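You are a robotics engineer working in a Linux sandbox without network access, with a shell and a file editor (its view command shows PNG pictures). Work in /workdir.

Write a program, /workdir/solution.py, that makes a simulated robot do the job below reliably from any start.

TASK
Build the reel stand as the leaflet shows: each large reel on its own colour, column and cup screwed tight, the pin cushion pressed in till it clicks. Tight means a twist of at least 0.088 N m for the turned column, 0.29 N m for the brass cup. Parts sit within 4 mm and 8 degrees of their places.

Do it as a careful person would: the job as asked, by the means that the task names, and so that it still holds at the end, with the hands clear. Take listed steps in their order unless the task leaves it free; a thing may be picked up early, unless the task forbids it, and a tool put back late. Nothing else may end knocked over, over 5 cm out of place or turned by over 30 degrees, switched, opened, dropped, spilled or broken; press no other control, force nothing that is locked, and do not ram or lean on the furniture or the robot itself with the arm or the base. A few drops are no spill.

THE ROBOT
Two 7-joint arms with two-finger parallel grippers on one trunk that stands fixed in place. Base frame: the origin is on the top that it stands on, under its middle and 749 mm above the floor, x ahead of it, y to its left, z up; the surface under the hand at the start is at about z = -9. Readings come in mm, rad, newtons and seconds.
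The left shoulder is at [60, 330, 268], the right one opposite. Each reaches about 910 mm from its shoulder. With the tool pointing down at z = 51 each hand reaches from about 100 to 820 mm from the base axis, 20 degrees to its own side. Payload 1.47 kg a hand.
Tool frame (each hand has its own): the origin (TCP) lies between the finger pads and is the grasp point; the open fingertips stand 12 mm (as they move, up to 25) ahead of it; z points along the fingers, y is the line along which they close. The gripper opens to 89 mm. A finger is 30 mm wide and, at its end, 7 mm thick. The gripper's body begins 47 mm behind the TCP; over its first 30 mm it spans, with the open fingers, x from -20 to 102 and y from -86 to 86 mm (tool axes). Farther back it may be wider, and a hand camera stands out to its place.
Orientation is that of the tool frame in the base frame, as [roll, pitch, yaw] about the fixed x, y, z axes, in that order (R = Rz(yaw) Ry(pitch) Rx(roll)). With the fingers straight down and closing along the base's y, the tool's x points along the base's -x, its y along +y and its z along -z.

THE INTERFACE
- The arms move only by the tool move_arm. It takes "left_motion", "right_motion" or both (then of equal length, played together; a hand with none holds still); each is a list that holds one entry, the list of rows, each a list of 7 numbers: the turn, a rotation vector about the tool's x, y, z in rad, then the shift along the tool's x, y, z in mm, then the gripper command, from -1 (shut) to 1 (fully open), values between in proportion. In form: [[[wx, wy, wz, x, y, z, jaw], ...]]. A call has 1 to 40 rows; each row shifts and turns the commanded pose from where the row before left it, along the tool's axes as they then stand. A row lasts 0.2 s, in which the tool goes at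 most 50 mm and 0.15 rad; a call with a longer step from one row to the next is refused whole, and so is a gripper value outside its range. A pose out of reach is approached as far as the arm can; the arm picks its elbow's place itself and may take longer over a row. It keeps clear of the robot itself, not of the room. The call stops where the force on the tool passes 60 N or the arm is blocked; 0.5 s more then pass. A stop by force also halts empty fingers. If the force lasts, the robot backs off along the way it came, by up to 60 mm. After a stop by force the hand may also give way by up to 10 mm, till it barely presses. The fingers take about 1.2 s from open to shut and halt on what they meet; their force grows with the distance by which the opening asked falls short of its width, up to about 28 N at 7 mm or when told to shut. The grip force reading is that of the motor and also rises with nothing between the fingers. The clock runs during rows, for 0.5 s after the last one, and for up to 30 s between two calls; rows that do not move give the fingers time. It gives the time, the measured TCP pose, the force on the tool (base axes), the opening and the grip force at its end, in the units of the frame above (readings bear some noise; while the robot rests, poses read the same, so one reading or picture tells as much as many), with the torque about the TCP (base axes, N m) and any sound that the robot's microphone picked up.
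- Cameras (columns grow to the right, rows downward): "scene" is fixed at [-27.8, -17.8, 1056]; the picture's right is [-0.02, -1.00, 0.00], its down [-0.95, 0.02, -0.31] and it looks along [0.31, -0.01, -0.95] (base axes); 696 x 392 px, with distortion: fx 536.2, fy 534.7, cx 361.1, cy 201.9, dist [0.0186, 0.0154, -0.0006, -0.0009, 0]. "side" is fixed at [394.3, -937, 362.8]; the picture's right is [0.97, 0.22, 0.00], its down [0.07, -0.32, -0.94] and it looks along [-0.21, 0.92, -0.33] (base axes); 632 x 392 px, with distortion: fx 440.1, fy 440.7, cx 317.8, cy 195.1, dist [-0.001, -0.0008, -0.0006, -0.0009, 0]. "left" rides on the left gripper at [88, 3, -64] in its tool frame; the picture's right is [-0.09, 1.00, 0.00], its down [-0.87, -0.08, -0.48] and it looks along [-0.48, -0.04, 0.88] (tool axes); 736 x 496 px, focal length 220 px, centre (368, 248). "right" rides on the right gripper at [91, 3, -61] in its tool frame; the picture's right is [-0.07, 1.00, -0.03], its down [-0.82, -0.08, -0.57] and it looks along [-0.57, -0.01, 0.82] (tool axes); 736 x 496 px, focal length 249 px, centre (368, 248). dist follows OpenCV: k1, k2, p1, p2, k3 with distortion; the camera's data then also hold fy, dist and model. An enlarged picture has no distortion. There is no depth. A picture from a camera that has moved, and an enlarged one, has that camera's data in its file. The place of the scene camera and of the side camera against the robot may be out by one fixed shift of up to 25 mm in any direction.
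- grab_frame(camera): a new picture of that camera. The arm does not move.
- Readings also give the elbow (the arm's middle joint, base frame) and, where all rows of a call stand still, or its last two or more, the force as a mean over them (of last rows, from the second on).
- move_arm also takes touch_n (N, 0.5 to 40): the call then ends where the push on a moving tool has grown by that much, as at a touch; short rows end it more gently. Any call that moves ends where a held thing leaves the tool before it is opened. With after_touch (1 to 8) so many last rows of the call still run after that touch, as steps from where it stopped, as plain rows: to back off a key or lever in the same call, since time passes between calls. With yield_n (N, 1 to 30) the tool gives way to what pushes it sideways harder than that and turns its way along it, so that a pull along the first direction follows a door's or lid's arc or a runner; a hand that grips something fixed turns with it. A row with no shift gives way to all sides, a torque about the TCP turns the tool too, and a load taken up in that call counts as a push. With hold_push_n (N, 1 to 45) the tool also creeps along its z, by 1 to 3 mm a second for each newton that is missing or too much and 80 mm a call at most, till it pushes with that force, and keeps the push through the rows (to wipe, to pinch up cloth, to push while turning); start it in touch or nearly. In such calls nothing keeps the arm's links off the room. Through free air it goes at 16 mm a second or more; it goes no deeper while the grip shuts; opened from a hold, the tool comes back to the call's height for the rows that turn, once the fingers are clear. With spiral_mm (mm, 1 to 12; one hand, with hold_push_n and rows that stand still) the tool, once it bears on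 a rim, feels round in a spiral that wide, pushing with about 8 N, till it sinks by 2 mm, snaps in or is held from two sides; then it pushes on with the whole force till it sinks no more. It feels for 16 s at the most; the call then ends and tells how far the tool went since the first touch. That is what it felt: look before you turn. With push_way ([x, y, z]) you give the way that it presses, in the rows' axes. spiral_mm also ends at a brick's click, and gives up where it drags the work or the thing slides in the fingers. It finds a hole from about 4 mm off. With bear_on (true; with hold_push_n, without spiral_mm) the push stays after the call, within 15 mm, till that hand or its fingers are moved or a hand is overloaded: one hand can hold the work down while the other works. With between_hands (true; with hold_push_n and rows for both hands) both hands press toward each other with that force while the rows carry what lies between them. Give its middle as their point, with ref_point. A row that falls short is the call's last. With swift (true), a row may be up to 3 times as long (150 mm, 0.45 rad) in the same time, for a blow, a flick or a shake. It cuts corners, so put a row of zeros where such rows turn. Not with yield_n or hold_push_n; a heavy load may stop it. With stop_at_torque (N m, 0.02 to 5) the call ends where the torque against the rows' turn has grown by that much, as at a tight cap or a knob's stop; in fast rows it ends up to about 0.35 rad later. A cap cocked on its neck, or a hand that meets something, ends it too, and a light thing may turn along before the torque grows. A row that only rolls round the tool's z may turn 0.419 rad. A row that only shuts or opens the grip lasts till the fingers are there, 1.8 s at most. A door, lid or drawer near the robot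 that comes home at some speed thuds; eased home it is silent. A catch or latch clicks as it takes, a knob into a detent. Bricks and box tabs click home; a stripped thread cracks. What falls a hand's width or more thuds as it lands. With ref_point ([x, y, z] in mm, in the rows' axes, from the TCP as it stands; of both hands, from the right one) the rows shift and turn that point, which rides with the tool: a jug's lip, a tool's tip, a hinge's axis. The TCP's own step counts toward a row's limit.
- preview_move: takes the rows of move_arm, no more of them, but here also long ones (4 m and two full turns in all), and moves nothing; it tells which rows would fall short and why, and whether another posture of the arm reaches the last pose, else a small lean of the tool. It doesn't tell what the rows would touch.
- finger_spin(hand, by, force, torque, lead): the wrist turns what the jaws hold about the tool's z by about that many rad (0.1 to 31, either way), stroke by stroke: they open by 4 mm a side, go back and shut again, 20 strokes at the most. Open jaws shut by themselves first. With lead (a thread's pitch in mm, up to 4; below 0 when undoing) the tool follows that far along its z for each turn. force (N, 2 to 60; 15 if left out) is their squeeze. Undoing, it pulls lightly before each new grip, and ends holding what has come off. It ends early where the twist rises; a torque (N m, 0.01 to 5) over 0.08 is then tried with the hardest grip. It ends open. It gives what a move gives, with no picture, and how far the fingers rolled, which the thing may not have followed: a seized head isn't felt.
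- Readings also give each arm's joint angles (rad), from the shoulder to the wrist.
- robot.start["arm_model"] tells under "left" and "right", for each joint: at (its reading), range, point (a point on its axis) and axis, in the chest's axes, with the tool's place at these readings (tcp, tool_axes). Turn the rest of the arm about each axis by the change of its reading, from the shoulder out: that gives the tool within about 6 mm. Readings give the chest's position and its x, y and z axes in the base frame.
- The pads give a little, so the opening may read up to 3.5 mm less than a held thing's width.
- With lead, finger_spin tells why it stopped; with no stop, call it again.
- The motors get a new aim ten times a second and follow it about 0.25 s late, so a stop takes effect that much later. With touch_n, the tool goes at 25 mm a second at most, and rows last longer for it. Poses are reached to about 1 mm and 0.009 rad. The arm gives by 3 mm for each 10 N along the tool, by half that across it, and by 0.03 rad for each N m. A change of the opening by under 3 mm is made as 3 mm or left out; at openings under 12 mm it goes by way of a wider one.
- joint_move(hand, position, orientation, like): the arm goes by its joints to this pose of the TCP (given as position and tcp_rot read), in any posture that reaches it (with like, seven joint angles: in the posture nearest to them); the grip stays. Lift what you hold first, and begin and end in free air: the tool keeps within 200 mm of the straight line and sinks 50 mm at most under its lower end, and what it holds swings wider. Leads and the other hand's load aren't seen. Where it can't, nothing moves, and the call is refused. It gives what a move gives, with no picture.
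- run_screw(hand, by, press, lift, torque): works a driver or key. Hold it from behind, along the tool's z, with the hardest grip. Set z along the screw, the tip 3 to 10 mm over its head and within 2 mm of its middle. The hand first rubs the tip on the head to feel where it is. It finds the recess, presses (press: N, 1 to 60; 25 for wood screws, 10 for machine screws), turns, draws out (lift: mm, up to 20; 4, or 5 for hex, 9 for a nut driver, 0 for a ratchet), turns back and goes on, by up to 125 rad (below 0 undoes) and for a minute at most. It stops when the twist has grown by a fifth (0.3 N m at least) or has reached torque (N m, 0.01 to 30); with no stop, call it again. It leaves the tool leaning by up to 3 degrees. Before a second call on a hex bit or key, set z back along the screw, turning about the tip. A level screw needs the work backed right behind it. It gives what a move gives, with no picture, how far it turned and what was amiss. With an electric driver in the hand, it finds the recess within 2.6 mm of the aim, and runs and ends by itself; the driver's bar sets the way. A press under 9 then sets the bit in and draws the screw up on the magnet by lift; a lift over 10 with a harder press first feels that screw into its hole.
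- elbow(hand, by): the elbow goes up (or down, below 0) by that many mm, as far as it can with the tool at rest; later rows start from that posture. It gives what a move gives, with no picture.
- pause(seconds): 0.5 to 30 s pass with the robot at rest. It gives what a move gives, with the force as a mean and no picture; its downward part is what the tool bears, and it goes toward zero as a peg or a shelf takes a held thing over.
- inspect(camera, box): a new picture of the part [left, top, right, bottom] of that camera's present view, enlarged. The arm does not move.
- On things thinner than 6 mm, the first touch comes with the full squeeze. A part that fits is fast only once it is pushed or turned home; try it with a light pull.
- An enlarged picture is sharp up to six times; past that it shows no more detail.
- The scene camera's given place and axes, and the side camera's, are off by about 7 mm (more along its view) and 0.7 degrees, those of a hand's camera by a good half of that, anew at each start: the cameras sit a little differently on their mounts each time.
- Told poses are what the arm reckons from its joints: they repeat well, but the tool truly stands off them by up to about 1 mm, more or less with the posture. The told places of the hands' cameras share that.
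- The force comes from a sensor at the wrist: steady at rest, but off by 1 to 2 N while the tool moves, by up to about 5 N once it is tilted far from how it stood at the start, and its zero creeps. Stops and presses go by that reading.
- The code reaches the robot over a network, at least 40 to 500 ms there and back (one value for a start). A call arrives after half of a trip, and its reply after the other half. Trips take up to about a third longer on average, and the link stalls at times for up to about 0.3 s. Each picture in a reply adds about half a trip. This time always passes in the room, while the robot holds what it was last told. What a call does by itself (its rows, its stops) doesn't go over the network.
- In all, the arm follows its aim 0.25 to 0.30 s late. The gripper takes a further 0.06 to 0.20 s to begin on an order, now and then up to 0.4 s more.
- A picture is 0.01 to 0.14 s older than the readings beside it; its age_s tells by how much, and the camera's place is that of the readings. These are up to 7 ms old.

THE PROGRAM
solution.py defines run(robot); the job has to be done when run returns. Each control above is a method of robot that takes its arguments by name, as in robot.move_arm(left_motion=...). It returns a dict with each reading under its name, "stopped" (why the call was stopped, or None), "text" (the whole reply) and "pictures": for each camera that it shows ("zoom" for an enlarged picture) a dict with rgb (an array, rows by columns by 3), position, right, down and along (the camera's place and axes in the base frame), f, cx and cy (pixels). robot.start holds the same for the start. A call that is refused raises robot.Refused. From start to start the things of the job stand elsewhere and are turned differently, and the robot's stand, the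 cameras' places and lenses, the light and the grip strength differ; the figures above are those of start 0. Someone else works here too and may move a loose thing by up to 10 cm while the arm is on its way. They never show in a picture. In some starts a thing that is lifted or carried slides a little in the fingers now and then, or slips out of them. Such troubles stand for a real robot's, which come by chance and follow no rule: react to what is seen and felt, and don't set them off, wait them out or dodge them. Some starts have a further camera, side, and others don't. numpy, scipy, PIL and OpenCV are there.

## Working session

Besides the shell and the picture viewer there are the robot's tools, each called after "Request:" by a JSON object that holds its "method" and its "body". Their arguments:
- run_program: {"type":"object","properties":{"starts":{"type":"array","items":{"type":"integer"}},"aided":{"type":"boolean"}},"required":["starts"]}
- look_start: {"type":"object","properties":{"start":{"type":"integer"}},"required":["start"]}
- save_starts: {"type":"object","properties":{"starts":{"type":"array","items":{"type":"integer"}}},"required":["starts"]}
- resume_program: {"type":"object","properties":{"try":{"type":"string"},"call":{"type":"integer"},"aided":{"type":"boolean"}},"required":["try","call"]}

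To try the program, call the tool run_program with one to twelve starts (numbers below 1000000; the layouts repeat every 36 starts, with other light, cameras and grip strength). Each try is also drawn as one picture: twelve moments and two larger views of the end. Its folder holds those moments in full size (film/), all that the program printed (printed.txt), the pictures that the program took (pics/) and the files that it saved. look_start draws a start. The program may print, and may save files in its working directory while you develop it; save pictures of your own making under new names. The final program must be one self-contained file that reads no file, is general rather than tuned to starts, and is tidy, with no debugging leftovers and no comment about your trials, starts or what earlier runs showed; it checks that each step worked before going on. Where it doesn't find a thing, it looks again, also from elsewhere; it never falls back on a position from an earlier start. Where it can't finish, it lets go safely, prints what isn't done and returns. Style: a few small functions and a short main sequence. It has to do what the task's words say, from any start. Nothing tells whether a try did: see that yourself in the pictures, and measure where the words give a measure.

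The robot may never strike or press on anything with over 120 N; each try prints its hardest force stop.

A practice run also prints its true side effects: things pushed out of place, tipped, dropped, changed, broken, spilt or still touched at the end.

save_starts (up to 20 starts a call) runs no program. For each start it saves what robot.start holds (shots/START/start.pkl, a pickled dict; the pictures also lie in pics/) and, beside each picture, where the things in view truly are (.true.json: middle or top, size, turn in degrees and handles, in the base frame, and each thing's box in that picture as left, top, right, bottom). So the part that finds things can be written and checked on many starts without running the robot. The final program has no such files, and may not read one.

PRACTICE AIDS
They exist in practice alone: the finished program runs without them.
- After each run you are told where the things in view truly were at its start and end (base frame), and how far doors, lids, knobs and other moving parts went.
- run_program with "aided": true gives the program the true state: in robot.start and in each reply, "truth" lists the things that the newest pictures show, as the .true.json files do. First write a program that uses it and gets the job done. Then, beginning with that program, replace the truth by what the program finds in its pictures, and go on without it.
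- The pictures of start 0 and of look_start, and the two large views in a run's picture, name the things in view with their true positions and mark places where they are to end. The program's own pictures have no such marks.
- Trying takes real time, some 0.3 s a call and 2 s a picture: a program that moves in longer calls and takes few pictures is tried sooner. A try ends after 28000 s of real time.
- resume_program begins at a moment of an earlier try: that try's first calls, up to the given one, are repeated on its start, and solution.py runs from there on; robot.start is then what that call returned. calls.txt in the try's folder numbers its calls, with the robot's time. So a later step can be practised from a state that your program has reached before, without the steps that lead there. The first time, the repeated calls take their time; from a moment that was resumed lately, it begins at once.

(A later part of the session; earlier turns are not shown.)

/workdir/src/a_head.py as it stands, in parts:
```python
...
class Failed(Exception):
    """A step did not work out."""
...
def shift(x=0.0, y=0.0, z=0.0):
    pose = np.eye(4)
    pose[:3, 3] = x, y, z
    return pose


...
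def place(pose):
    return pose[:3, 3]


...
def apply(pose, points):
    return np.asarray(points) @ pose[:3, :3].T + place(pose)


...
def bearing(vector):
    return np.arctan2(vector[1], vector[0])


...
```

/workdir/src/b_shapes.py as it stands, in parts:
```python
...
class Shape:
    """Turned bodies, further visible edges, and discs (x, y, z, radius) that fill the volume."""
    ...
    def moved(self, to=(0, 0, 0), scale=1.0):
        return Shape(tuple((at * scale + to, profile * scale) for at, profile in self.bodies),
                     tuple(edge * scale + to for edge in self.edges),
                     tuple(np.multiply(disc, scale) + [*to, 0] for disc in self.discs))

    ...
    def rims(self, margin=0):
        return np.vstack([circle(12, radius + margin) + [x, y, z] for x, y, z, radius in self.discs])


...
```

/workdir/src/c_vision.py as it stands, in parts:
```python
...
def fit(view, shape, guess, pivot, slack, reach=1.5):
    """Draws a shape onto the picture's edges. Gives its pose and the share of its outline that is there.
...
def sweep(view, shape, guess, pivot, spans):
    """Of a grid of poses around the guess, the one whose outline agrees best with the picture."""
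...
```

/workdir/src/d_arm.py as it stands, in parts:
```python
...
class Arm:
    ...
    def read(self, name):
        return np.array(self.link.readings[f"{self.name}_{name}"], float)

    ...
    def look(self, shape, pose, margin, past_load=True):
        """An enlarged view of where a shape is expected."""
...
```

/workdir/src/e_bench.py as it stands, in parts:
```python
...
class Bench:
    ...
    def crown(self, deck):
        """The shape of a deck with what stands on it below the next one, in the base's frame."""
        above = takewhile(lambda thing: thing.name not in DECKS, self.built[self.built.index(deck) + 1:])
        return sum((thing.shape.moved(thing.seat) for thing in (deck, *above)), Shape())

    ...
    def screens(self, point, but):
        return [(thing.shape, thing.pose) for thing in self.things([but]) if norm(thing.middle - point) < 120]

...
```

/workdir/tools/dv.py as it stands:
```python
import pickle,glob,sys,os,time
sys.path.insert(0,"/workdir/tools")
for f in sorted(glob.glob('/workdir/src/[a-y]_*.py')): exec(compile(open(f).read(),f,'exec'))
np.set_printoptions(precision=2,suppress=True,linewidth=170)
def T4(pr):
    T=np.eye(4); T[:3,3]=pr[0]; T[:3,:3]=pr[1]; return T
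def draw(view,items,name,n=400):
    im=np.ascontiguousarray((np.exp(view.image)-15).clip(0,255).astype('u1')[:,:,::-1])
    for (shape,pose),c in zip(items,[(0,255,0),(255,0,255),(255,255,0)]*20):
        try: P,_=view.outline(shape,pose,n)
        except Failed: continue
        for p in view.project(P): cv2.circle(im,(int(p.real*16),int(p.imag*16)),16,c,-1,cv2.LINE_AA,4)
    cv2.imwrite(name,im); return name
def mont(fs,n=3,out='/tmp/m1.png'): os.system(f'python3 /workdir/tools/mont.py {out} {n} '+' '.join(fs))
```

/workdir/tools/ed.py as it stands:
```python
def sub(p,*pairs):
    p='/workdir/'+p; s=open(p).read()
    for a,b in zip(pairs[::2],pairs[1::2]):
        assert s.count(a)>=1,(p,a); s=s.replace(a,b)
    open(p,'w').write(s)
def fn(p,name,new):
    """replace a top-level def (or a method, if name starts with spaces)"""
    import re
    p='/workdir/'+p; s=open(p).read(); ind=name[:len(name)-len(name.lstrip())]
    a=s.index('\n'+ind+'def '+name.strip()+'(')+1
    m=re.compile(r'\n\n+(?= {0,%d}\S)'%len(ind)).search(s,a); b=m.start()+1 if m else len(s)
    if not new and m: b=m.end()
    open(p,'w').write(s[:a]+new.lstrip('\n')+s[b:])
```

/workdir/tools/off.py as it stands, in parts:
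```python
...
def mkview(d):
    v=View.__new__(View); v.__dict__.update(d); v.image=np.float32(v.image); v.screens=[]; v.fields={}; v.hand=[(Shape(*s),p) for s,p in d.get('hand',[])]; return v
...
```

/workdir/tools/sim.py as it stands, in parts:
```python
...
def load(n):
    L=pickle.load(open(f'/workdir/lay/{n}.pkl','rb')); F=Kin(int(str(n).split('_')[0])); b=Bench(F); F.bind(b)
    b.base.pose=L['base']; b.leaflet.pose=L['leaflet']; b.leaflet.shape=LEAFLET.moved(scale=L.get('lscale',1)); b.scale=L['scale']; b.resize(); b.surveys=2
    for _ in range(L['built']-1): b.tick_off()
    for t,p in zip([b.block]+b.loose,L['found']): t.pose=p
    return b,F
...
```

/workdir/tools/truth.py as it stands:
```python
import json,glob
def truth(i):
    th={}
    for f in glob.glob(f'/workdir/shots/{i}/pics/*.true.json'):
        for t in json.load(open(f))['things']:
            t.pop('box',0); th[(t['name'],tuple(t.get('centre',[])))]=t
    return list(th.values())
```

View /tmp/m1.png

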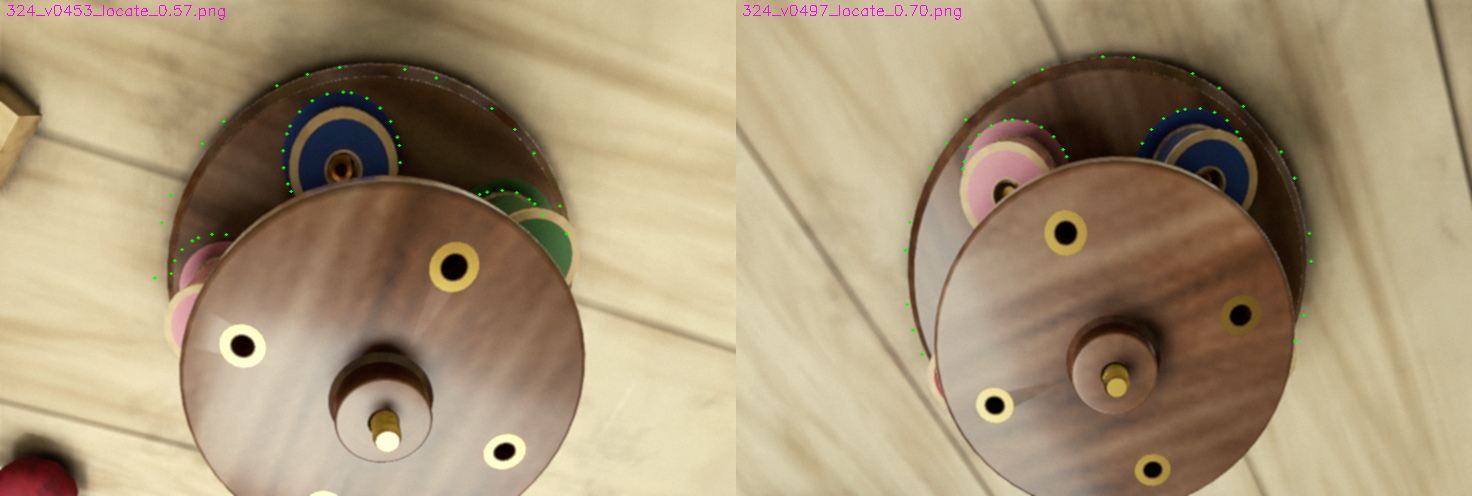

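```bash
cd /workdir; cat > /tmp/evb.py <<'E'
exec(open('/workdir/tools/off.py').read())
import glob
np.set_printoptions(precision=1,suppress=True,linewidth=200)
n=0
for f in sorted(glob.glob('/workdir/runs/05[12]_*/v*_locate.pkl'))[int(sys.argv[1])::2]:
    D=pickle.load(open(f,'rb')); sh=Shape(*D['shape'])
    r=sh.rims()[:,0].max()
    if r<50 or (r<75 and D['pose'][2,3]<40): continue
    v=mkview(D['view']); v.screens=[(Shape(*s),p) for s,p in D['view']['screens']]; g=D['guess']; pivot=shift(*apply(g,[0,0,sh.rims()[:,2].max()/2]))
    def d(p): e=inv(g)@p; return np.r_[place(p-g)[:2],np.degrees(bearing(e[:,0]))]
    o=[('now',D['pose'],D['q'])]
    for span in (2,0):
        p=sweep(v,sh,g,pivot,(span,span,0,0,0,span/80)); p,q=fit(v,sh,p,pivot,(2,2,0,0,0,.05)); o.append((span,p,q))
    n+=1
    if max(abs(d(p)-d(D['pose'])).max() for _,p,q in o)>.6: print(f[-22:-11],'base' if r>75 else 'tier',*[f'| {k} {d(p)} q{q:.2f}' for k,p,q in o],flush=True)
print(n)
E
export OMP_NUM_THREADS=1 OPENBLAS_NUM_THREADS=1; python3 /tmp/evb.py 0 & python3 /tmp/evb.py 1; wait
```

```text
rt288/v1089 tier | now [-0.4 -0.8 -0.9] q0.84 | 2 [-0.  -1.   1.5] q0.80 | 0 [-0.4 -0.8 -0.9] q0.83
rt288/v1148 tier | now [-0.4 -0.5  1.7] q0.89 | 2 [-0.4 -0.5  1. ] q0.87 | 0 [-0.4 -0.5  1.1] q0.87
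rt288/v1149 tier | now [-0.9  0.   1.5] q0.83 | 2 [-0.9  0.   1.6] q0.84 | 0 [-0.9  0.   0.1] q0.88
rt289/v1202 tier | now [0.5 0.5 0.8] q0.80 | 2 [-0.  -0.1  1.3] q0.82 | 0 [-0.  -0.  -0.1] q0.83
rt312/v0913 tier | now [-0.1  0.1  0. ] q0.88 | 2 [ 0.6 -0.6 -0.7] q0.83 | 0 [-0.1  0.2  0.2] q0.87
rt317/v0597 base | now [ 2.  -1.2  1.6] q0.74 | 2 [ 1.9 -1.2  1.6] q0.73 | 0 [ 0.8 -0.   0.2] q0.56
rt317/v1108 tier | now [ 0.3 -0.  -1.8] q0.78 | 2 [ 0.4 -0.  -0.7] q0.83 | 0 [ 0.2  0.  -0.1] q0.86
rt317/v1246 tier | now [0.1 0.2 0.7] q0.90 | 2 [0.1 0.2 1.1] q0.86 | 0 [ 0.2  0.2 -0.5] q0.85
rt322/v0964 tier | now [-0.1  0.5  0.3] q0.83 | 2 [-0.1  0.5  0.3] q0.83 | 0 [ 0.   0.  -0.3] q0.74
rt323/v0557 base | now [1.2 0.8 0.6] q0.69 | 2 [1.1 0.8 0.5] q0.68 | 0 [-0.4  0.3 -1.1] q0.72
rt323/v1067 tier | now [ 0.7  0.9 -1.4] q0.89 | 2 [ 1.1  2.  -0. ] q0.81 | 0 [ 0.6  0.9 -1.4] q0.89
rt323/v1066 tier | now [ 0.8  1.  -0.1] q0.82 | 2 [ 0.8  1.  -0.1] q0.82 | 0 [ 0.4 -0.  -1.3] q0.88
rt323/v1073 tier | now [ 1.1  0.9 -0.1] q0.86 | 2 [1.  0.9 0.9] q0.81 | 0 [ 1.2  0.7 -0.6] q0.86
rt324/v0447 base | now [-1.5  2.6 -1.8] q0.78 | 2 [-0.6  0.7  0.1] q0.67 | 0 [-0.6  0.7  0.1] q0.64
rt324/v0453 base | now [-1.4 -0.4  1.1] q0.57 | 2 [-1.4 -0.2  1. ] q0.58 | 0 [-0.4 -0.  -0.1] q0.44
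rt325/v0818 tier | now [ 0.   0.9 -2.8] q0.81 | 2 [ 0.   0.9 -1. ] q0.87 | 0 [-0.   0.9 -0.9] q0.87
rt325/v0817 tier | now [-0.5  0.3 -1.3] q0.79 | 2 [-0.5  0.3 -1.3] q0.79 | 0 [-0.5  0.3  0.4] q0.85
rt327/v0781 tier | now [ 0.8 -0.8 -0.8] q0.76 | 2 [ 0.3 -1.4  2.1] q0.70 | 0 [-0.  -0.1  0.6] q0.84
rt327/v0729 tier | now [-0.6 -0.9  1. ] q0.82 | 2 [ 0.  -0.9  1.3] q0.76 | 0 [-0.6 -1.  -1.3] q0.84
rt327/v0780 tier | now [ 0.4 -0.5  4.8] q0.72 | 2 [ 0.1 -0.5  1.5] q0.79 | 0 [ 0.1 -0.5  1.6] q0.80
rt329/v0620 tier | now [ 0.7 -0.1 -0.4] q0.93 | 2 [ 0.7 -0.  -0.5] q0.93 | 0 [ 0.7 -0.1  0.7] q0.92
rt329/v0764 tier | now [-0.1 -0.1  1.2] q0.74 | 2 [-0.2 -0.   1.4] q0.75 | 0 [-0.   0.2 -0.2] q0.78
rt329/v0823 tier | now [ 0.5 -0.4  2.2] q0.76 | 2 [ 0.5 -0.4  2.3] q0.79 | 0 [ 0.4 -0.3 -0.4] q0.85
rt329/v0775 tier | now [-0.4 -0.9 -0.6] q0.89 | 2 [-0.4 -0.9  1.4] q0.83 | 0 [-0.4 -0.9 -0.7] q0.90
rt330/v1126 tier | now [-0.   0.2 -0. ] q0.84 | 2 [0.1 0.4 1. ] q0.82 | 0 [-0.   0.2 -0. ] q0.84
rt330/v1119 tier | now [ 0.9  0.2 -0.4] q0.85 | 2 [ 0.8  0.2 -0.4] q0.87 | 0 [0.9 0.3 0.6] q0.88
rt331/v0797 tier | now [ 0.  -0.  -1.6] q0.83 | 2 [0.6 0.3 0.5] q0.88 | 0 [ 0.1 -0.   0.1] q0.89
rt331/v0750 tier | now [ 0.  -0.2  0.1] q0.85 | 2 [-0.1 -0.2 -0.7] q0.80 | 0 [-0.1 -0.2 -0.4] q0.82
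rt331/v0803 tier | now [1.  0.  0.1] q0.91 | 2 [1.  0.  0.1] q0.90 | 0 [ 0.2 -0.1  0. ] q0.90
rt331/v0802 tier | now [0.8 0.2 0.5] q0.90 | 2 [0.9 0.1 0.7] q0.90 | 0 [0.2 0.1 0.5] q0.90
351
354
```

```bash
cd /workdir; python3 - <<'E'
exec(open('/workdir/tools/ed.py').read())
fn('src/f_find.py','locate','''
def locate(bench, arm, thing):
    """A close look at a thing that should be about where it was last seen. Gives its pose."""
    pose, pivot, span, slack = thing.pose, shift(*thing.middle), 10, (2, 2, 0, 0, 0, 0.05)
    view = arm.look(thing.shape, pose, 18)
    view.screens = bench.screens(thing.middle, thing)
    unmoved = fit(view, thing.looks, pose, pivot, slack)
    if thing in (bench.base, bench.deck):
        spin = pi / 5 if thing is bench.base else pi / 4
        pose, span = sweep(view, bench.crown(thing).moved(-thing.seat), pose, pivot, (10, 10, 0, 0, 0, spin)), 4
        view.screens = [(shape, pose @ inv(thing.pose) @ at) for shape, at in view.screens]
    pose = sweep(view, thing.looks, pose, pivot, (span, span, 0, 0, 0, span / 80))
    pose, quality = max(fit(view, thing.looks, pose, pivot, slack), unmoved, key=lambda found: found[1])
    if quality < thing.proof:
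        raise Failed(f"the {thing.name} is not where it was seen")
    return pose
''')
E
tail -5 src/f_find.py; tools/mk dev/hooks.py
```

```text
    pose = sweep(view, thing.looks, pose, pivot, (span, span, 0, 0, 0, span / 80))
    pose, quality = max(fit(view, thing.looks, pose, pivot, slack), unmoved, key=lambda found: found[1])
    if quality < thing.proof:
        raise Failed(f"the {thing.name} is not where it was seen")
    return pose
1562 /workdir/solution.py
```

Request:
{"method": "run_program", "body": {"starts": [328,332,333,335,336,337,343,344]}}

```text
start 328: the program ran to its end; ended at 1469 s after 912 calls; force stops 0; side effects: none; picture: runs/054_start328/film.png
truly, at the start (base frame, mm): reel stand base middle [182.0, 133.0, 23.0], turned 154.0 degrees; large red reel middle [72.0, -71.0, 18.0], turned 32.0 degrees; large yellow reel middle [151.0, 518.0, 18.0], turned 35.0 degrees; large green reel middle [386.0, -205.0, 18.0], turned 32.0 degrees; large blue reel middle [120.0, -123.0, 18.0], turned 95.0 degrees; large pink reel middle [446.0, 376.0, 18.0], turned 145.0 degrees; upper tier middle [308.0, -117.0, 9.0], turned -82.0 degrees; brass pin middle [241.0, 451.0, 23.0], turned 50.0 degrees; small white reel middle [345.0, 190.0, 10.0], turned -152.0 degrees; brass pin middle [235.0, 415.0, 23.0], turned 82.0 degrees; small white reel middle [92.0, 251.0, 10.0], turned -77.0 degrees; brass pin middle [228.0, 379.0, 23.0], turned -73.0 degrees; small white reel middle [360.0, 61.0, 10.0], turned 10.0 degrees; brass pin middle [222.0, 343.0, 23.0], turned -156.0 degrees; small white reel middle [258.0, -209.0, 10.0], turned -100.0 degrees; turned column middle [417.0, -96.0, 10.0], turned -87.0 degrees
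truly, at the end (base frame, mm): reel stand base middle [182.0, 132.0, 23.0], turned 154.0 degrees; large red reel middle [209.0, 187.0, 36.0], turned 76.0 degrees; large yellow reel middle [138.0, 175.0, 36.0], turned 2.0 degrees; large green reel middle [129.0, 104.0, 36.0], turned 127.0 degrees; large blue reel middle [194.0, 72.0, 36.0], turned 90.0 degrees; large pink reel middle [243.0, 124.0, 36.0], turned 130.0 degrees; upper tier middle [182.0, 132.0, 101.0], turned -26.0 degrees; brass pin middle [223.0, 112.0, 112.0], turned -127.0 degrees; small white reel middle [203.0, 171.0, 117.0], turned -92.0 degrees; brass pin middle [163.0, 92.0, 112.0], turned 123.0 degrees; small white reel middle [223.0, 112.0, 117.0], turned 83.0 degrees; brass pin middle [142.0, 151.0, 112.0], turned -72.0 degrees; small white reel middle [142.0, 151.0, 117.0], turned 39.0 degrees; brass pin middle [202.0, 171.0, 112.0], turned 63.0 degrees; small white reel middle [163.0, 91.0, 117.0], turned -37.0 degrees; turned column middle [182.0, 132.0, 70.0], turned -139.0 degrees
column: the fingers were held up on their way
column: the fingers were held up on their way
The reel stand is built.

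start 332: the program ran to its end; ended at 1420 s after 826 calls; force stops 0; side effects: none; picture: runs/054_start332/film.png
truly, at the start (base frame, mm): reel stand base middle [308.0, -30.0, 25.0], turned -83.0 degrees; large red reel middle [173.0, 374.0, 20.0], turned 31.0 degrees; large yellow reel middle [411.0, 156.0, 20.0], turned -65.0 degrees; large green reel middle [461.0, 0.0, 20.0], turned 176.0 degrees; large blue reel middle [573.0, -304.0, 20.0], turned 60.0 degrees; large pink reel middle [344.0, 263.0, 20.0], turned 130.0 degrees; upper tier middle [245.0, -231.0, 12.0], turned -60.0 degrees; brass pin middle [447.0, -86.0, 25.0], turned -32.0 degrees; small white reel middle [387.0, -211.0, 13.0], turned -138.0 degrees; brass pin middle [451.0, -121.0, 25.0], turned -55.0 degrees; small white reel middle [225.0, 264.0, 13.0], turned 69.0 degrees; brass pin middle [455.0, -157.0, 25.0], turned 1.0 degrees; small white reel middle [424.0, 109.0, 13.0], turned 45.0 degrees; brass pin middle [458.0, -192.0, 25.0], turned 110.0 degrees; small white reel middle [380.0, -318.0, 13.0], turned 126.0 degrees; turned column middle [244.0, 123.0, 13.0], turned -36.0 degrees
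truly, at the end (base frame, mm): reel stand base middle [307.0, -29.0, 25.0], turned -83.0 degrees; large red reel middle [248.0, -36.0, 38.0], turned -152.0 degrees; large yellow reel middle [296.0, -87.0, 38.0], turned -60.0 degrees; large green reel middle [359.0, -58.0, 38.0], turned 164.0 degrees; large blue reel middle [350.0, 10.0, 38.0], turned 82.0 degrees; large pink reel middle [284.0, 24.0, 38.0], turned 100.0 degrees; upper tier middle [307.0, -30.0, 101.0], turned 6.0 degrees; brass pin middle [264.0, -34.0, 111.0], turned -46.0 degrees; small white reel middle [263.0, -33.0, 116.0], turned -157.0 degrees; brass pin middle [312.0, -73.0, 111.0], turned 10.0 degrees; small white reel middle [352.0, -25.0, 116.0], turned -104.0 degrees; brass pin middle [351.0, -25.0, 111.0], turned -26.0 degrees; small white reel middle [311.0, -72.0, 116.0], turned -3.0 degrees; brass pin middle [303.0, 13.0, 111.0], turned -167.0 degrees; small white reel middle [303.0, 13.0, 116.0], turned -132.0 degrees; turned column middle [307.0, -29.0, 70.0], turned 91.0 degrees
The reel stand is built.

start 333: the program ran to its end; ended at 1198 s after 817 calls; force stops 0; side effects: none; picture: runs/054_start333/film.png
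truly, at the start (base frame, mm): reel stand base middle [258.0, 39.0, 23.0], turned -95.0 degrees; large red reel middle [142.0, 193.0, 18.0], turned 3.0 degrees; large yellow reel middle [471.0, -257.0, 18.0], turned -64.0 degrees; large green reel middle [133.0, -77.0, 18.0], turned 156.0 degrees; large blue reel middle [398.0, 24.0, 18.0], turned -142.0 degrees; large pink reel middle [171.0, -273.0, 18.0], turned -106.0 degrees; upper tier middle [309.0, -137.0, 11.0], turned -10.0 degrees; brass pin middle [431.0, -22.0, 23.0], turned 176.0 degrees; small white reel middle [403.0, 252.0, 12.0], turned -149.0 degrees; brass pin middle [423.0, -55.0, 23.0], turned 97.0 degrees; small white reel middle [356.0, 199.0, 12.0], turned -39.0 degrees; brass pin middle [416.0, -89.0, 23.0], turned 19.0 degrees; small white reel middle [245.0, 338.0, 12.0], turned 125.0 degrees; brass pin middle [409.0, -122.0, 23.0], turned 101.0 degrees; small white reel middle [362.0, -393.0, 12.0], turned 156.0 degrees; turned column middle [268.0, 193.0, 12.0], turned -67.0 degrees
truly, at the end (base frame, mm): reel stand base middle [258.0, 39.0, 23.0], turned -95.0 degrees; large red reel middle [200.0, 44.0, 35.0], turned -48.0 degrees; large yellow reel middle [235.0, -14.0, 35.0], turned -26.0 degrees; large green reel middle [301.0, 2.0, 35.0], turned -161.0 degrees; large blue reel middle [308.0, 68.0, 35.0], turned -84.0 degrees; large pink reel middle [246.0, 94.0, 35.0], turned -39.0 degrees; upper tier middle [258.0, 39.0, 96.0], turned -5.0 degrees; brass pin middle [217.0, 43.0, 107.0], turned -154.0 degrees; small white reel middle [255.0, -2.0, 111.0], turned 90.0 degrees; brass pin middle [255.0, -2.0, 107.0], turned 74.0 degrees; small white reel middle [217.0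, 43.0, 111.0], turned -75.0 degrees; brass pin middle [300.0, 35.0, 107.0], turned 63.0 degrees; small white reel middle [299.0, 35.0, 111.0], turned -60.0 degrees; brass pin middle [262.0, 80.0, 107.0], turned 147.0 degrees; small white reel middle [263.0, 80.0, 111.0], turned -179.0 degrees; turned column middle [258.0, 39.0, 67.0], turned -112.0 degrees
The reel stand is built.

start 335: the program ran to its end; ended at 1301 s after 857 calls; force stops 0; side effects: none; picture: runs/054_start335/film.png
truly, at the start (base frame, mm): reel stand base middle [304.0, 24.0, 16.0], turned -119.0 degrees; large red reel middle [574.0, -301.0, 11.0], turned 62.0 degrees; large yellow reel middle [421.0, -357.0, 11.0], turned 160.0 degrees; large green reel middle [243.0, -368.0, 11.0], turned -103.0 degrees; large blue reel middle [500.0, -198.0, 11.0], turned -158.0 degrees; large pink reel middle [158.0, 214.0, 11.0], turned 39.0 degrees; upper tier middle [293.0, -253.0, 4.0], turned -132.0 degrees; brass pin middle [412.0, -140.0, 16.0], turned 94.0 degrees; small white reel middle [455.0, -50.0, 4.0], turned -176.0 degrees; brass pin middle [412.0, -174.0, 16.0], turned -5.0 degrees; small white reel middle [303.0, 301.0, 4.0], turned -149.0 degrees; brass pin middle [413.0, -208.0, 16.0], turned 40.0 degrees; small white reel middle [447.0, -298.0, 4.0], turned 143.0 degrees; brass pin middle [413.0, -243.0, 16.0], turned 160.0 degrees; small white reel middle [329.0, 248.0, 4.0], turned 31.0 degrees; turned column middle [133.0, -19.0, 4.0], turned 163.0 degrees
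truly, at the end (base frame, mm): reel stand base middle [305.0, 26.0, 16.0], turned -119.0 degrees; large red reel middle [255.0, 53.0, 28.0], turned 147.0 degrees; large yellow reel middle [263.0, -12.0, 28.0], turned -171.0 degrees; large green reel middle [328.0, -26.0, 28.0], turned 177.0 degrees; large blue reel middle [362.0, 32.0, 28.0], turned -92.0 degrees; large pink reel middle [315.0, 82.0, 28.0], turned 93.0 degrees; upper tier middle [305.0, 26.0, 89.0], turned -120.0 degrees; brass pin middle [269.0, 47.0, 100.0], turned 45.0 degrees; small white reel middle [269.0, 47.0, 104.0], turned -168.0 degrees; brass pin middle [284.0, -10.0, 100.0], turned 29.0 degrees; small white reel middle [341.0, 5.0, 104.0], turned 169.0 degrees; brass pin middle [341.0, 5.0, 100.0], turned -7.0 degrees; small white reel middle [326.0, 63.0, 104.0], turned -96.0 degrees; brass pin middle [326.0, 62.0, 100.0], turned -165.0 degrees; small white reel middle [284.0, -10.0, 104.0], turned -42.0 degrees; turned column middle [305.0, 26.0, 60.0], turned 71.0 degrees
large reel: stopped in row 6 (right hand): the held thing left the tool; the commanded pose is now the measured one
The reel stand is built.

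start 336: the program ran to its end; ended at 1308 s after 828 calls; force stops 0; side effects: none; picture: runs/054_start336/film.png
truly, at the start (base frame, mm): reel stand base middle [278.0, 111.0, 29.0], turned -96.0 degrees; large red reel middle [254.0, -95.0, 23.0], turned -172.0 degrees; large yellow reel middle [173.0, -81.0, 23.0], turned 73.0 degrees; large green reel middle [94.0, 77.0, 23.0], turned -169.0 degrees; large blue reel middle [177.0, 418.0, 23.0], turned 172.0 degrees; large pink reel middle [422.0, 131.0, 23.0], turned -23.0 degrees; upper tier middle [410.0, -321.0, 15.0], turned 63.0 degrees; brass pin middle [378.0, -40.0, 29.0], turned 69.0 degrees; small white reel middle [393.0, 350.0, 16.0], turned -165.0 degrees; brass pin middle [389.0, -77.0, 29.0], turned -159.0 degrees; small white reel middle [388.0, 292.0, 16.0], turned 167.0 degrees; brass pin middle [401.0, -114.0, 29.0], turned -102.0 degrees; small white reel middle [172.0, -163.0, 16.0], turned -78.0 degrees; brass pin middle [412.0, -151.0, 29.0], turned 158.0 degrees; small white reel middle [321.0, 431.0, 16.0], turned -141.0 degrees; turned column middle [292.0, 327.0, 16.0], turned -161.0 degrees
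truly, at the end (base frame, mm): reel stand base middle [279.0, 112.0, 29.0], turned -96.0 degrees; large red reel middle [215.0, 120.0, 43.0], turned -180.0 degrees; large yellow reel middle [253.0, 52.0, 43.0], turned 85.0 degrees; large green reel middle [327.0, 69.0, 43.0], turned -124.0 degrees; large blue reel middle [334.0, 144.0, 43.0], turned -166.0 degrees; large pink reel middle [266.0, 175.0, 43.0], turned -51.0 degrees; upper tier middle [279.0, 112.0, 112.0], turned 83.0 degrees; brass pin middle [232.0, 117.0, 124.0], turned 109.0 degrees; small white reel middle [274.0, 66.0, 129.0], turned 152.0 degrees; brass pin middle [274.0, 65.0, 124.0], turned 162.0 degrees; small white reel middle [233.0, 118.0, 129.0], turned -130.0 degrees; brass pin middle [327.0, 107.0, 124.0], turned -53.0 degrees; small white reel middle [327.0, 106.0, 129.0], turned -8.0 degrees; brass pin middle [285.0, 159.0, 124.0], turned -160.0 degrees; small white reel middle [286.0, 158.0, 129.0], turned -5.0 degrees; turned column middle [279.0, 112.0, 78.0], turned -149.0 degrees
The reel stand is built.

start 337: the program ran to its end; ended at 1281 s after 805 calls; force stops 0; side effects: none; picture: runs/054_start337/film.png
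truly, at the start (base frame, mm): reel stand base middle [290.0, 93.0, 26.0], turned -79.0 degrees; large red reel middle [451.0, 209.0, 21.0], turned 34.0 degrees; large yellow reel middle [437.0, -178.0, 21.0], turned -131.0 degrees; large green reel middle [333.0, 354.0, 21.0], turned 101.0 degrees; large blue reel middle [391.0, -213.0, 21.0], turned -109.0 degrees; large pink reel middle [118.0, 60.0, 21.0], turned -28.0 degrees; upper tier middle [158.0, -111.0, 13.0], turned -109.0 degrees; brass pin middle [357.0, -39.0, 26.0], turned 88.0 degrees; small white reel middle [335.0, -251.0, 14.0], turned 160.0 degrees; brass pin middle [362.0, -73.0, 26.0], turned 1.0 degrees; small white reel middle [255.0, 276.0, 14.0], turned -54.0 degrees; brass pin middle [368.0, -108.0, 26.0], turned 36.0 degrees; small white reel middle [445.0, 355.0, 14.0], turned -53.0 degrees; brass pin middle [373.0, -142.0, 26.0], turned 87.0 degrees; small white reel middle [188.0, 368.0, 14.0], turned 83.0 degrees; turned column middle [486.0, 454.0, 14.0], turned 108.0 degrees
truly, at the end (base frame, mm): reel stand base middle [291.0, 93.0, 26.0], turned -79.0 degrees; large red reel middle [235.0, 81.0, 39.0], turned 75.0 degrees; large yellow reel middle [285.0, 36.0, 39.0], turned -83.0 degrees; large green reel middle [344.0, 68.0, 39.0], turned 81.0 degrees; large blue reel middle [330.0, 136.0, 39.0], turned -130.0 degrees; large pink reel middle [262.0, 144.0, 39.0], turned 4.0 degrees; upper tier middle [291.0, 92.0, 101.0], turned -79.0 degrees; brass pin middle [249.0, 84.0, 111.0], turned 146.0 degrees; small white reel middle [284.0, 134.0, 116.0], turned -105.0 degrees; brass pin middle [299.0, 50.0, 111.0], turned -35.0 degrees; small white reel middle [249.0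, 84.0, 116.0], turned -43.0 degrees; brass pin middle [333.0, 100.0, 111.0], turned 98.0 degrees; small white reel middle [332.0, 100.0, 116.0], turned -72.0 degrees; brass pin middle [283.0, 134.0, 111.0], turned 143.0 degrees; small white reel middle [299.0, 49.0, 116.0], turned -158.0 degrees; turned column middle [291.0, 93.0, 71.0], turned 19.0 degrees
The reel stand is built.

start 343: the program ran to its end; ended at 1319 s after 893 calls; force stops 0; side effects: none; picture: runs/054_start343/film.png
truly, at the start (base frame, mm): reel stand base middle [214.0, 42.0, 27.0], turned 107.0 degrees; large red reel middle [368.0, -260.0, 22.0], turned -54.0 degrees; large yellow reel middle [106.0, 230.0, 22.0], turned 59.0 degrees; large green reel middle [441.0, 126.0, 22.0], turned -160.0 degrees; large blue reel middle [489.0, 272.0, 22.0], turned -93.0 degrees; large pink reel middle [437.0, 376.0, 22.0], turned 24.0 degrees; upper tier middle [258.0, -153.0, 14.0], turned 145.0 degrees; brass pin middle [249.0, 394.0, 27.0], turned 166.0 degrees; small white reel middle [215.0, 256.0, 15.0], turned 135.0 degrees; brass pin middle [211.0, 394.0, 27.0], turned 71.0 degrees; small white reel middle [475.0, -237.0, 15.0], turned 83.0 degrees; brass pin middle [173.0, 394.0, 27.0], turned 49.0 degrees; small white reel middle [476.0, -10.0, 15.0], turned -101.0 degrees; brass pin middle [135.0, 394.0, 27.0], turned 115.0 degrees; small white reel middle [326.0, 377.0, 15.0], turned 57.0 degrees; turned column middle [400.0, -124.0, 15.0], turned 99.0 degrees
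truly, at the end (base frame, mm): reel stand base middle [214.0, 42.0, 27.0], turned 107.0 degrees; large red reel middle [275.0, 59.0, 41.0], turned 42.0 degrees; large yellow reel middle [215.0, 104.0, 41.0], turned -178.0 degrees; large green reel middle [154.0, 62.0, 41.0], turned -162.0 degrees; large blue reel middle [176.0, -9.0, 41.0], turned -126.0 degrees; large pink reel middle [250.0, -10.0, 41.0], turned -47.0 degrees; upper tier middle [214.0, 41.0, 109.0], turned -164.0 degrees; brass pin middle [259.0, 54.0, 120.0], turned 14.0 degrees; small white reel middle [259.0, 54.0, 125.0], turned 61.0 degrees; brass pin middle [201.0, 86.0, 120.0], turned 1.0 degrees; small white reel middle [227.0, -3.0, 125.0], turned 135.0 degrees; small white reel middle [201.0, 86.0, 125.0], turned -103.0 degrees; brass pin middle [226.0, -3.0, 120.0], turned 8.0 degrees; small white reel middle [169.0, 28.0, 125.0], turned 77.0 degrees; turned column middle [214.0, 42.0, 76.0], turned -34.0 degrees; brass cup middle [214.0, 42.0, 139.0], turned -37.0 degrees
large reel: the large reel is not where it was seen
The reel stand is built.

start 344: the program ran to its end; ended at 1633 s after 1053 calls; force stops 0; side effects: none; picture: runs/054_start344/film.png
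truly, at the start (base frame, mm): reel stand base middle [193.0, 145.0, 21.0], turned -166.0 degrees; large red reel middle [42.0, 231.0, 16.0], turned 137.0 degrees; large yellow reel middle [16.0, 79.0, 16.0], turned 127.0 degrees; large green reel middle [326.0, 40.0, 16.0], turned 148.0 degrees; large blue reel middle [346.0, 206.0, 16.0], turned 175.0 degrees; large pink reel middle [359.0, 432.0, 16.0], turned -146.0 degrees; upper tier middle [125.0, -99.0, 9.0], turned 75.0 degrees; brass pin middle [301.0, -34.0, 21.0], turned -53.0 degrees; small white reel middle [328.0, 157.0, 10.0], turned -159.0 degrees; brass pin middle [299.0, -68.0, 21.0], turned -74.0 degrees; small white reel middle [151.0, -318.0, 10.0], turned 117.0 degrees; brass pin middle [297.0, -101.0, 21.0], turned -22.0 degrees; small white reel middle [226.0, -19.0, 10.0], turned -128.0 degrees; brass pin middle [294.0, -134.0, 21.0], turned -136.0 degrees; small white reel middle [442.0, 327.0, 10.0], turned -124.0 degrees; turned column middle [348.0, 307.0, 10.0], turned -68.0 degrees
truly, at the end (base frame, mm): reel stand base middle [194.0, 144.0, 21.0], turned -166.0 degrees; large red reel middle [181.0, 199.0, 33.0], turned -67.0 degrees; large yellow reel middle [137.0, 148.0, 33.0], turned -101.0 degrees; large green reel middle [173.0, 93.0, 33.0], turned 153.0 degrees; large blue reel middle [236.0, 109.0, 33.0], turned 102.0 degrees; large pink reel middle [240.0, 174.0, 33.0], turned -78.0 degrees; upper tier middle [193.0, 144.0, 92.0], turned 104.0 degrees; brass pin middle [184.0, 184.0, 102.0], turned -72.0 degrees; small white reel middle [184.0, 183.0, 107.0], turned 144.0 degrees; brass pin middle [154.0, 134.0, 102.0], turned 1.0 degrees; small white reel middle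 [232.0, 154.0, 107.0], turned -39.0 degrees; brass pin middle [203.0, 105.0, 102.0], turned -39.0 degrees; small white reel middle [154.0, 133.0, 107.0], turned -99.0 degrees; brass pin middle [233.0, 154.0, 102.0], turned -64.0 degrees; small white reel middle [203.0, 105.0, 107.0], turned 30.0 degrees; turned column middle [194.0, 144.0, 63.0], turned -130.0 degrees
small reel: the small reel does not go home
The reel stand is built.
```

```bash
cd /workdir; awk '/hover the column /{exit} 1' runs/054_start328/log.txt | cut -c1-170 | sed 's/  */ /g'; echo; grep -B16 -m1 "does not go home" runs/054_start344/log.txt | cut -c1-170 | sed 's/  */ /g'; for d in runs/054_*; do echo $d $(grep "stroke twist" $d/log.txt | awk '{printf "%.2f ",$4}') $(grep -o "heard: [a-z ]*" $d/log.txt | cut -c8- | tr '\n' ',') spirals $(grep -c SPIRAL $d/log.txt); done
```

```text
4 PART column t 2.6 cpu 0
16 done clear_hands
112 calibrated s 182.6 [182. 132.7 -5.8 0. 0. 64.3] mount [-1.9 1.2 -3.4 -0.2 0.2 -0.1] [-1. -1.6 -1.2 0.3 -0.3 -0.2] res [ 4. 10.3] views 13.0
112 hues [1.9 2.4 0.9 0.9 2. ] next [4.2 4.5 5.9 7.3 4. ]
112 survey base [182.9 131.1 64.3] block [232 396 4]; colum [418 -96 9]T89; large [ 72 -72 16]; large [152 517 16]; large [ 387 -205 16]; large [ 121 -124 16];
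122 hover the small reel left [ 98.9 241. 30.4] tilt 0.45 rank 0 cost 15.3 of 6 (-0.45,)
123 locate small reel l q 0.93 at [ 93.1 251. -5.8] moved [-0.6 0.8] 0.4
125 l p [99.0, 240.6, 58.0] j7 -0.166 F [0.8, -1.1, -0.3] Tz -0.02 o 34.8 g 0.1 the arm was blocked (hand on the robot'
125 FAILED in take the fingers were held up on their way q 0.93
133 done clear_hands
163 hues [1.8 2.6 0.9 1. 1.9] next [4.1 4.2 5.7 7.2 3.9]
163 survey base [182.8 130.9 64.2] block [233 396 4]; colum [418 -96 9]T89; large [ 73 -72 16]; large [152 517 16]; large [ 387 -206 16]; large [ 121 -124 16];
171 hover the small reel left [ 99.1 240.7 30.4] tilt 0.45 rank 0 cost 19.9 of 6 (-0.45,)
172 locate small reel l q 0.91 at [ 93. 251.2 -5.8] moved [-0.7 1.3] 0.6
174 ["left hand out of reach, approached as far as the arm can: row 10 (row 10: the arm would meet the robot's body; short by 5.0 mm and 0.0 rad)"]
174 l p [98.6, 240.4, 64.9] j7 -0.185 F [1.1, -1.8, -0.7] Tz -0.03 o 34.8 g 0.1 touch (hand on the robot's body)
174 FAILED in take the fingers were held up on their way q 0.91
182 done clear_hands
212 hues [1.9 2.7 1. 1.1 1.7] next [4.2 4.5 6. 7.5 3.8]
212 survey base [182.7 131.3 64.2] block [232 396 4]; colum [418 -96 9]T89; large [ 72 -72 16]; large [152 517 16]; large [ 387 -205 16]; large [ 121 -124 16];
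216 hover the small reel right [ 93.2 232.3 27. ] tilt 0.45 rank 0 cost 20.2 of 6 (-0.45,)
217 locate small reel r q 0.93 at [ 92.6 252. -5.8] moved [-0.8 1.8] -0.3
221 took 25.3 of 25.4 off [ 0.7 -0.1 -0. ]
226 hover a free spot right [198.5 -17.6 26.7] tilt 0.44 rank 0 cost -98.5 of 58 ()
227 r p [200.2, -17.1, 26.7] j7 0.799 F [0.1, -0.4, 0.8] Tz -0.03 o 25.3 g 27.5 touch
229 done set_down

860 locate small reel l q 0.96 at [ 151. -318.2 -4.7] moved [0.1 0.7] -0.0
864 took 22.1 of 23.0 off [ 0.4 0.7 -0.6]
865 ["left hand out of reach, approached as far as the arm can: row 3 (row 3: the arm would meet the robot's body; short by 12.0 mm and 0.0 rad)"]
869 hover the small reel's place left [247.6 157.3 126.4] tilt 0.30 rank 0 cost 1.6 of 6 ()
869 hold small reel x [ 0.9 0.2 -0.3]
870 locate tier l q 0.86 at [192.3 143.8 78.2] moved [-0.7 -1.1] 0.6
873 l p [248.2, 156.1, 152.1] j7 0.302 F [2.8, 0.7, 0.0] Tz 0.05 o 22.1 g 28.0 touch
874 l p [249.9, 155.7, 147.1] j7 0.3 F [6.5, -0.1, 7.6] Tz 0.05 o 22.1 g 27.6 
875 LOW small reel q 0.71 foot [-1. -0.3 -3.3] tilt [0. 2.6 0. ] 
877 HOLD small reel q 0.66 foot [ 6.8 -0.1 -3.1] tilt [0. 8.1 0. ] 
877 hold small reel x [ 0.9 0.2 -0.3]
878 locate tier l q 0.92 at [191.6 143.9 78.2] moved [-0.7 0.1] 2.3
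881 l p [245.6, 159.4, 154.9] j7 0.328 F [1.9, 1.4, -0.4] Tz 0.03 o 22.1 g 28.1 touch
882 l p [251.4, 160.7, 147.1] j7 0.316 F [2.5, 1.6, 1.2] Tz 0.03 o 22.1 g 28.1 SPIRAL [5.6, 1.5, -6.4] it sank and bears again, or is held fro
883 LOW small reel q 0.60 foot [ 1.2 0.5 -5.6] tilt [ 0. 15.8 -0. ] 
885 HOLD small reel q 0.69 foot [ 2.8 0.3 -2.2] tilt [-0. 15.5 0. ] 
885 FAILED in insert the small reel does not go home q 0.69
runs/054_start328 0.05 0.05 0.05 0.28 0.05 0.05 0.05 0.44 0.20 snap, spirals 0
runs/054_start332 0.05 0.05 0.05 0.42 0.05 0.05 0.05 0.44 0.47 snap, spirals 0
runs/054_start333 0.05 0.05 0.05 0.31 0.05 0.05 0.05 0.44 0.47 snap, spirals 0
runs/054_start335 0.05 0.05 0.05 0.24 0.05 0.05 0.05 0.16 0.48 0.28 snap, spirals 0
runs/054_start336 0.05 0.05 0.05 0.20 0.05 0.05 0.05 0.46 0.49 0.36 snap, spirals 1
runs/054_start337 0.05 0.05 0.05 0.21 0.05 0.05 0.05 0.48 0.24 snap, spirals 0
runs/054_start343 0.05 0.05 0.05 0.36 0.05 0.05 0.05 0.45 0.32 snap, spirals 1
runs/054_start344 0.05 0.05 0.05 0.26 0.05 0.06 0.05 0.46 0.55 snap, spirals 1
```

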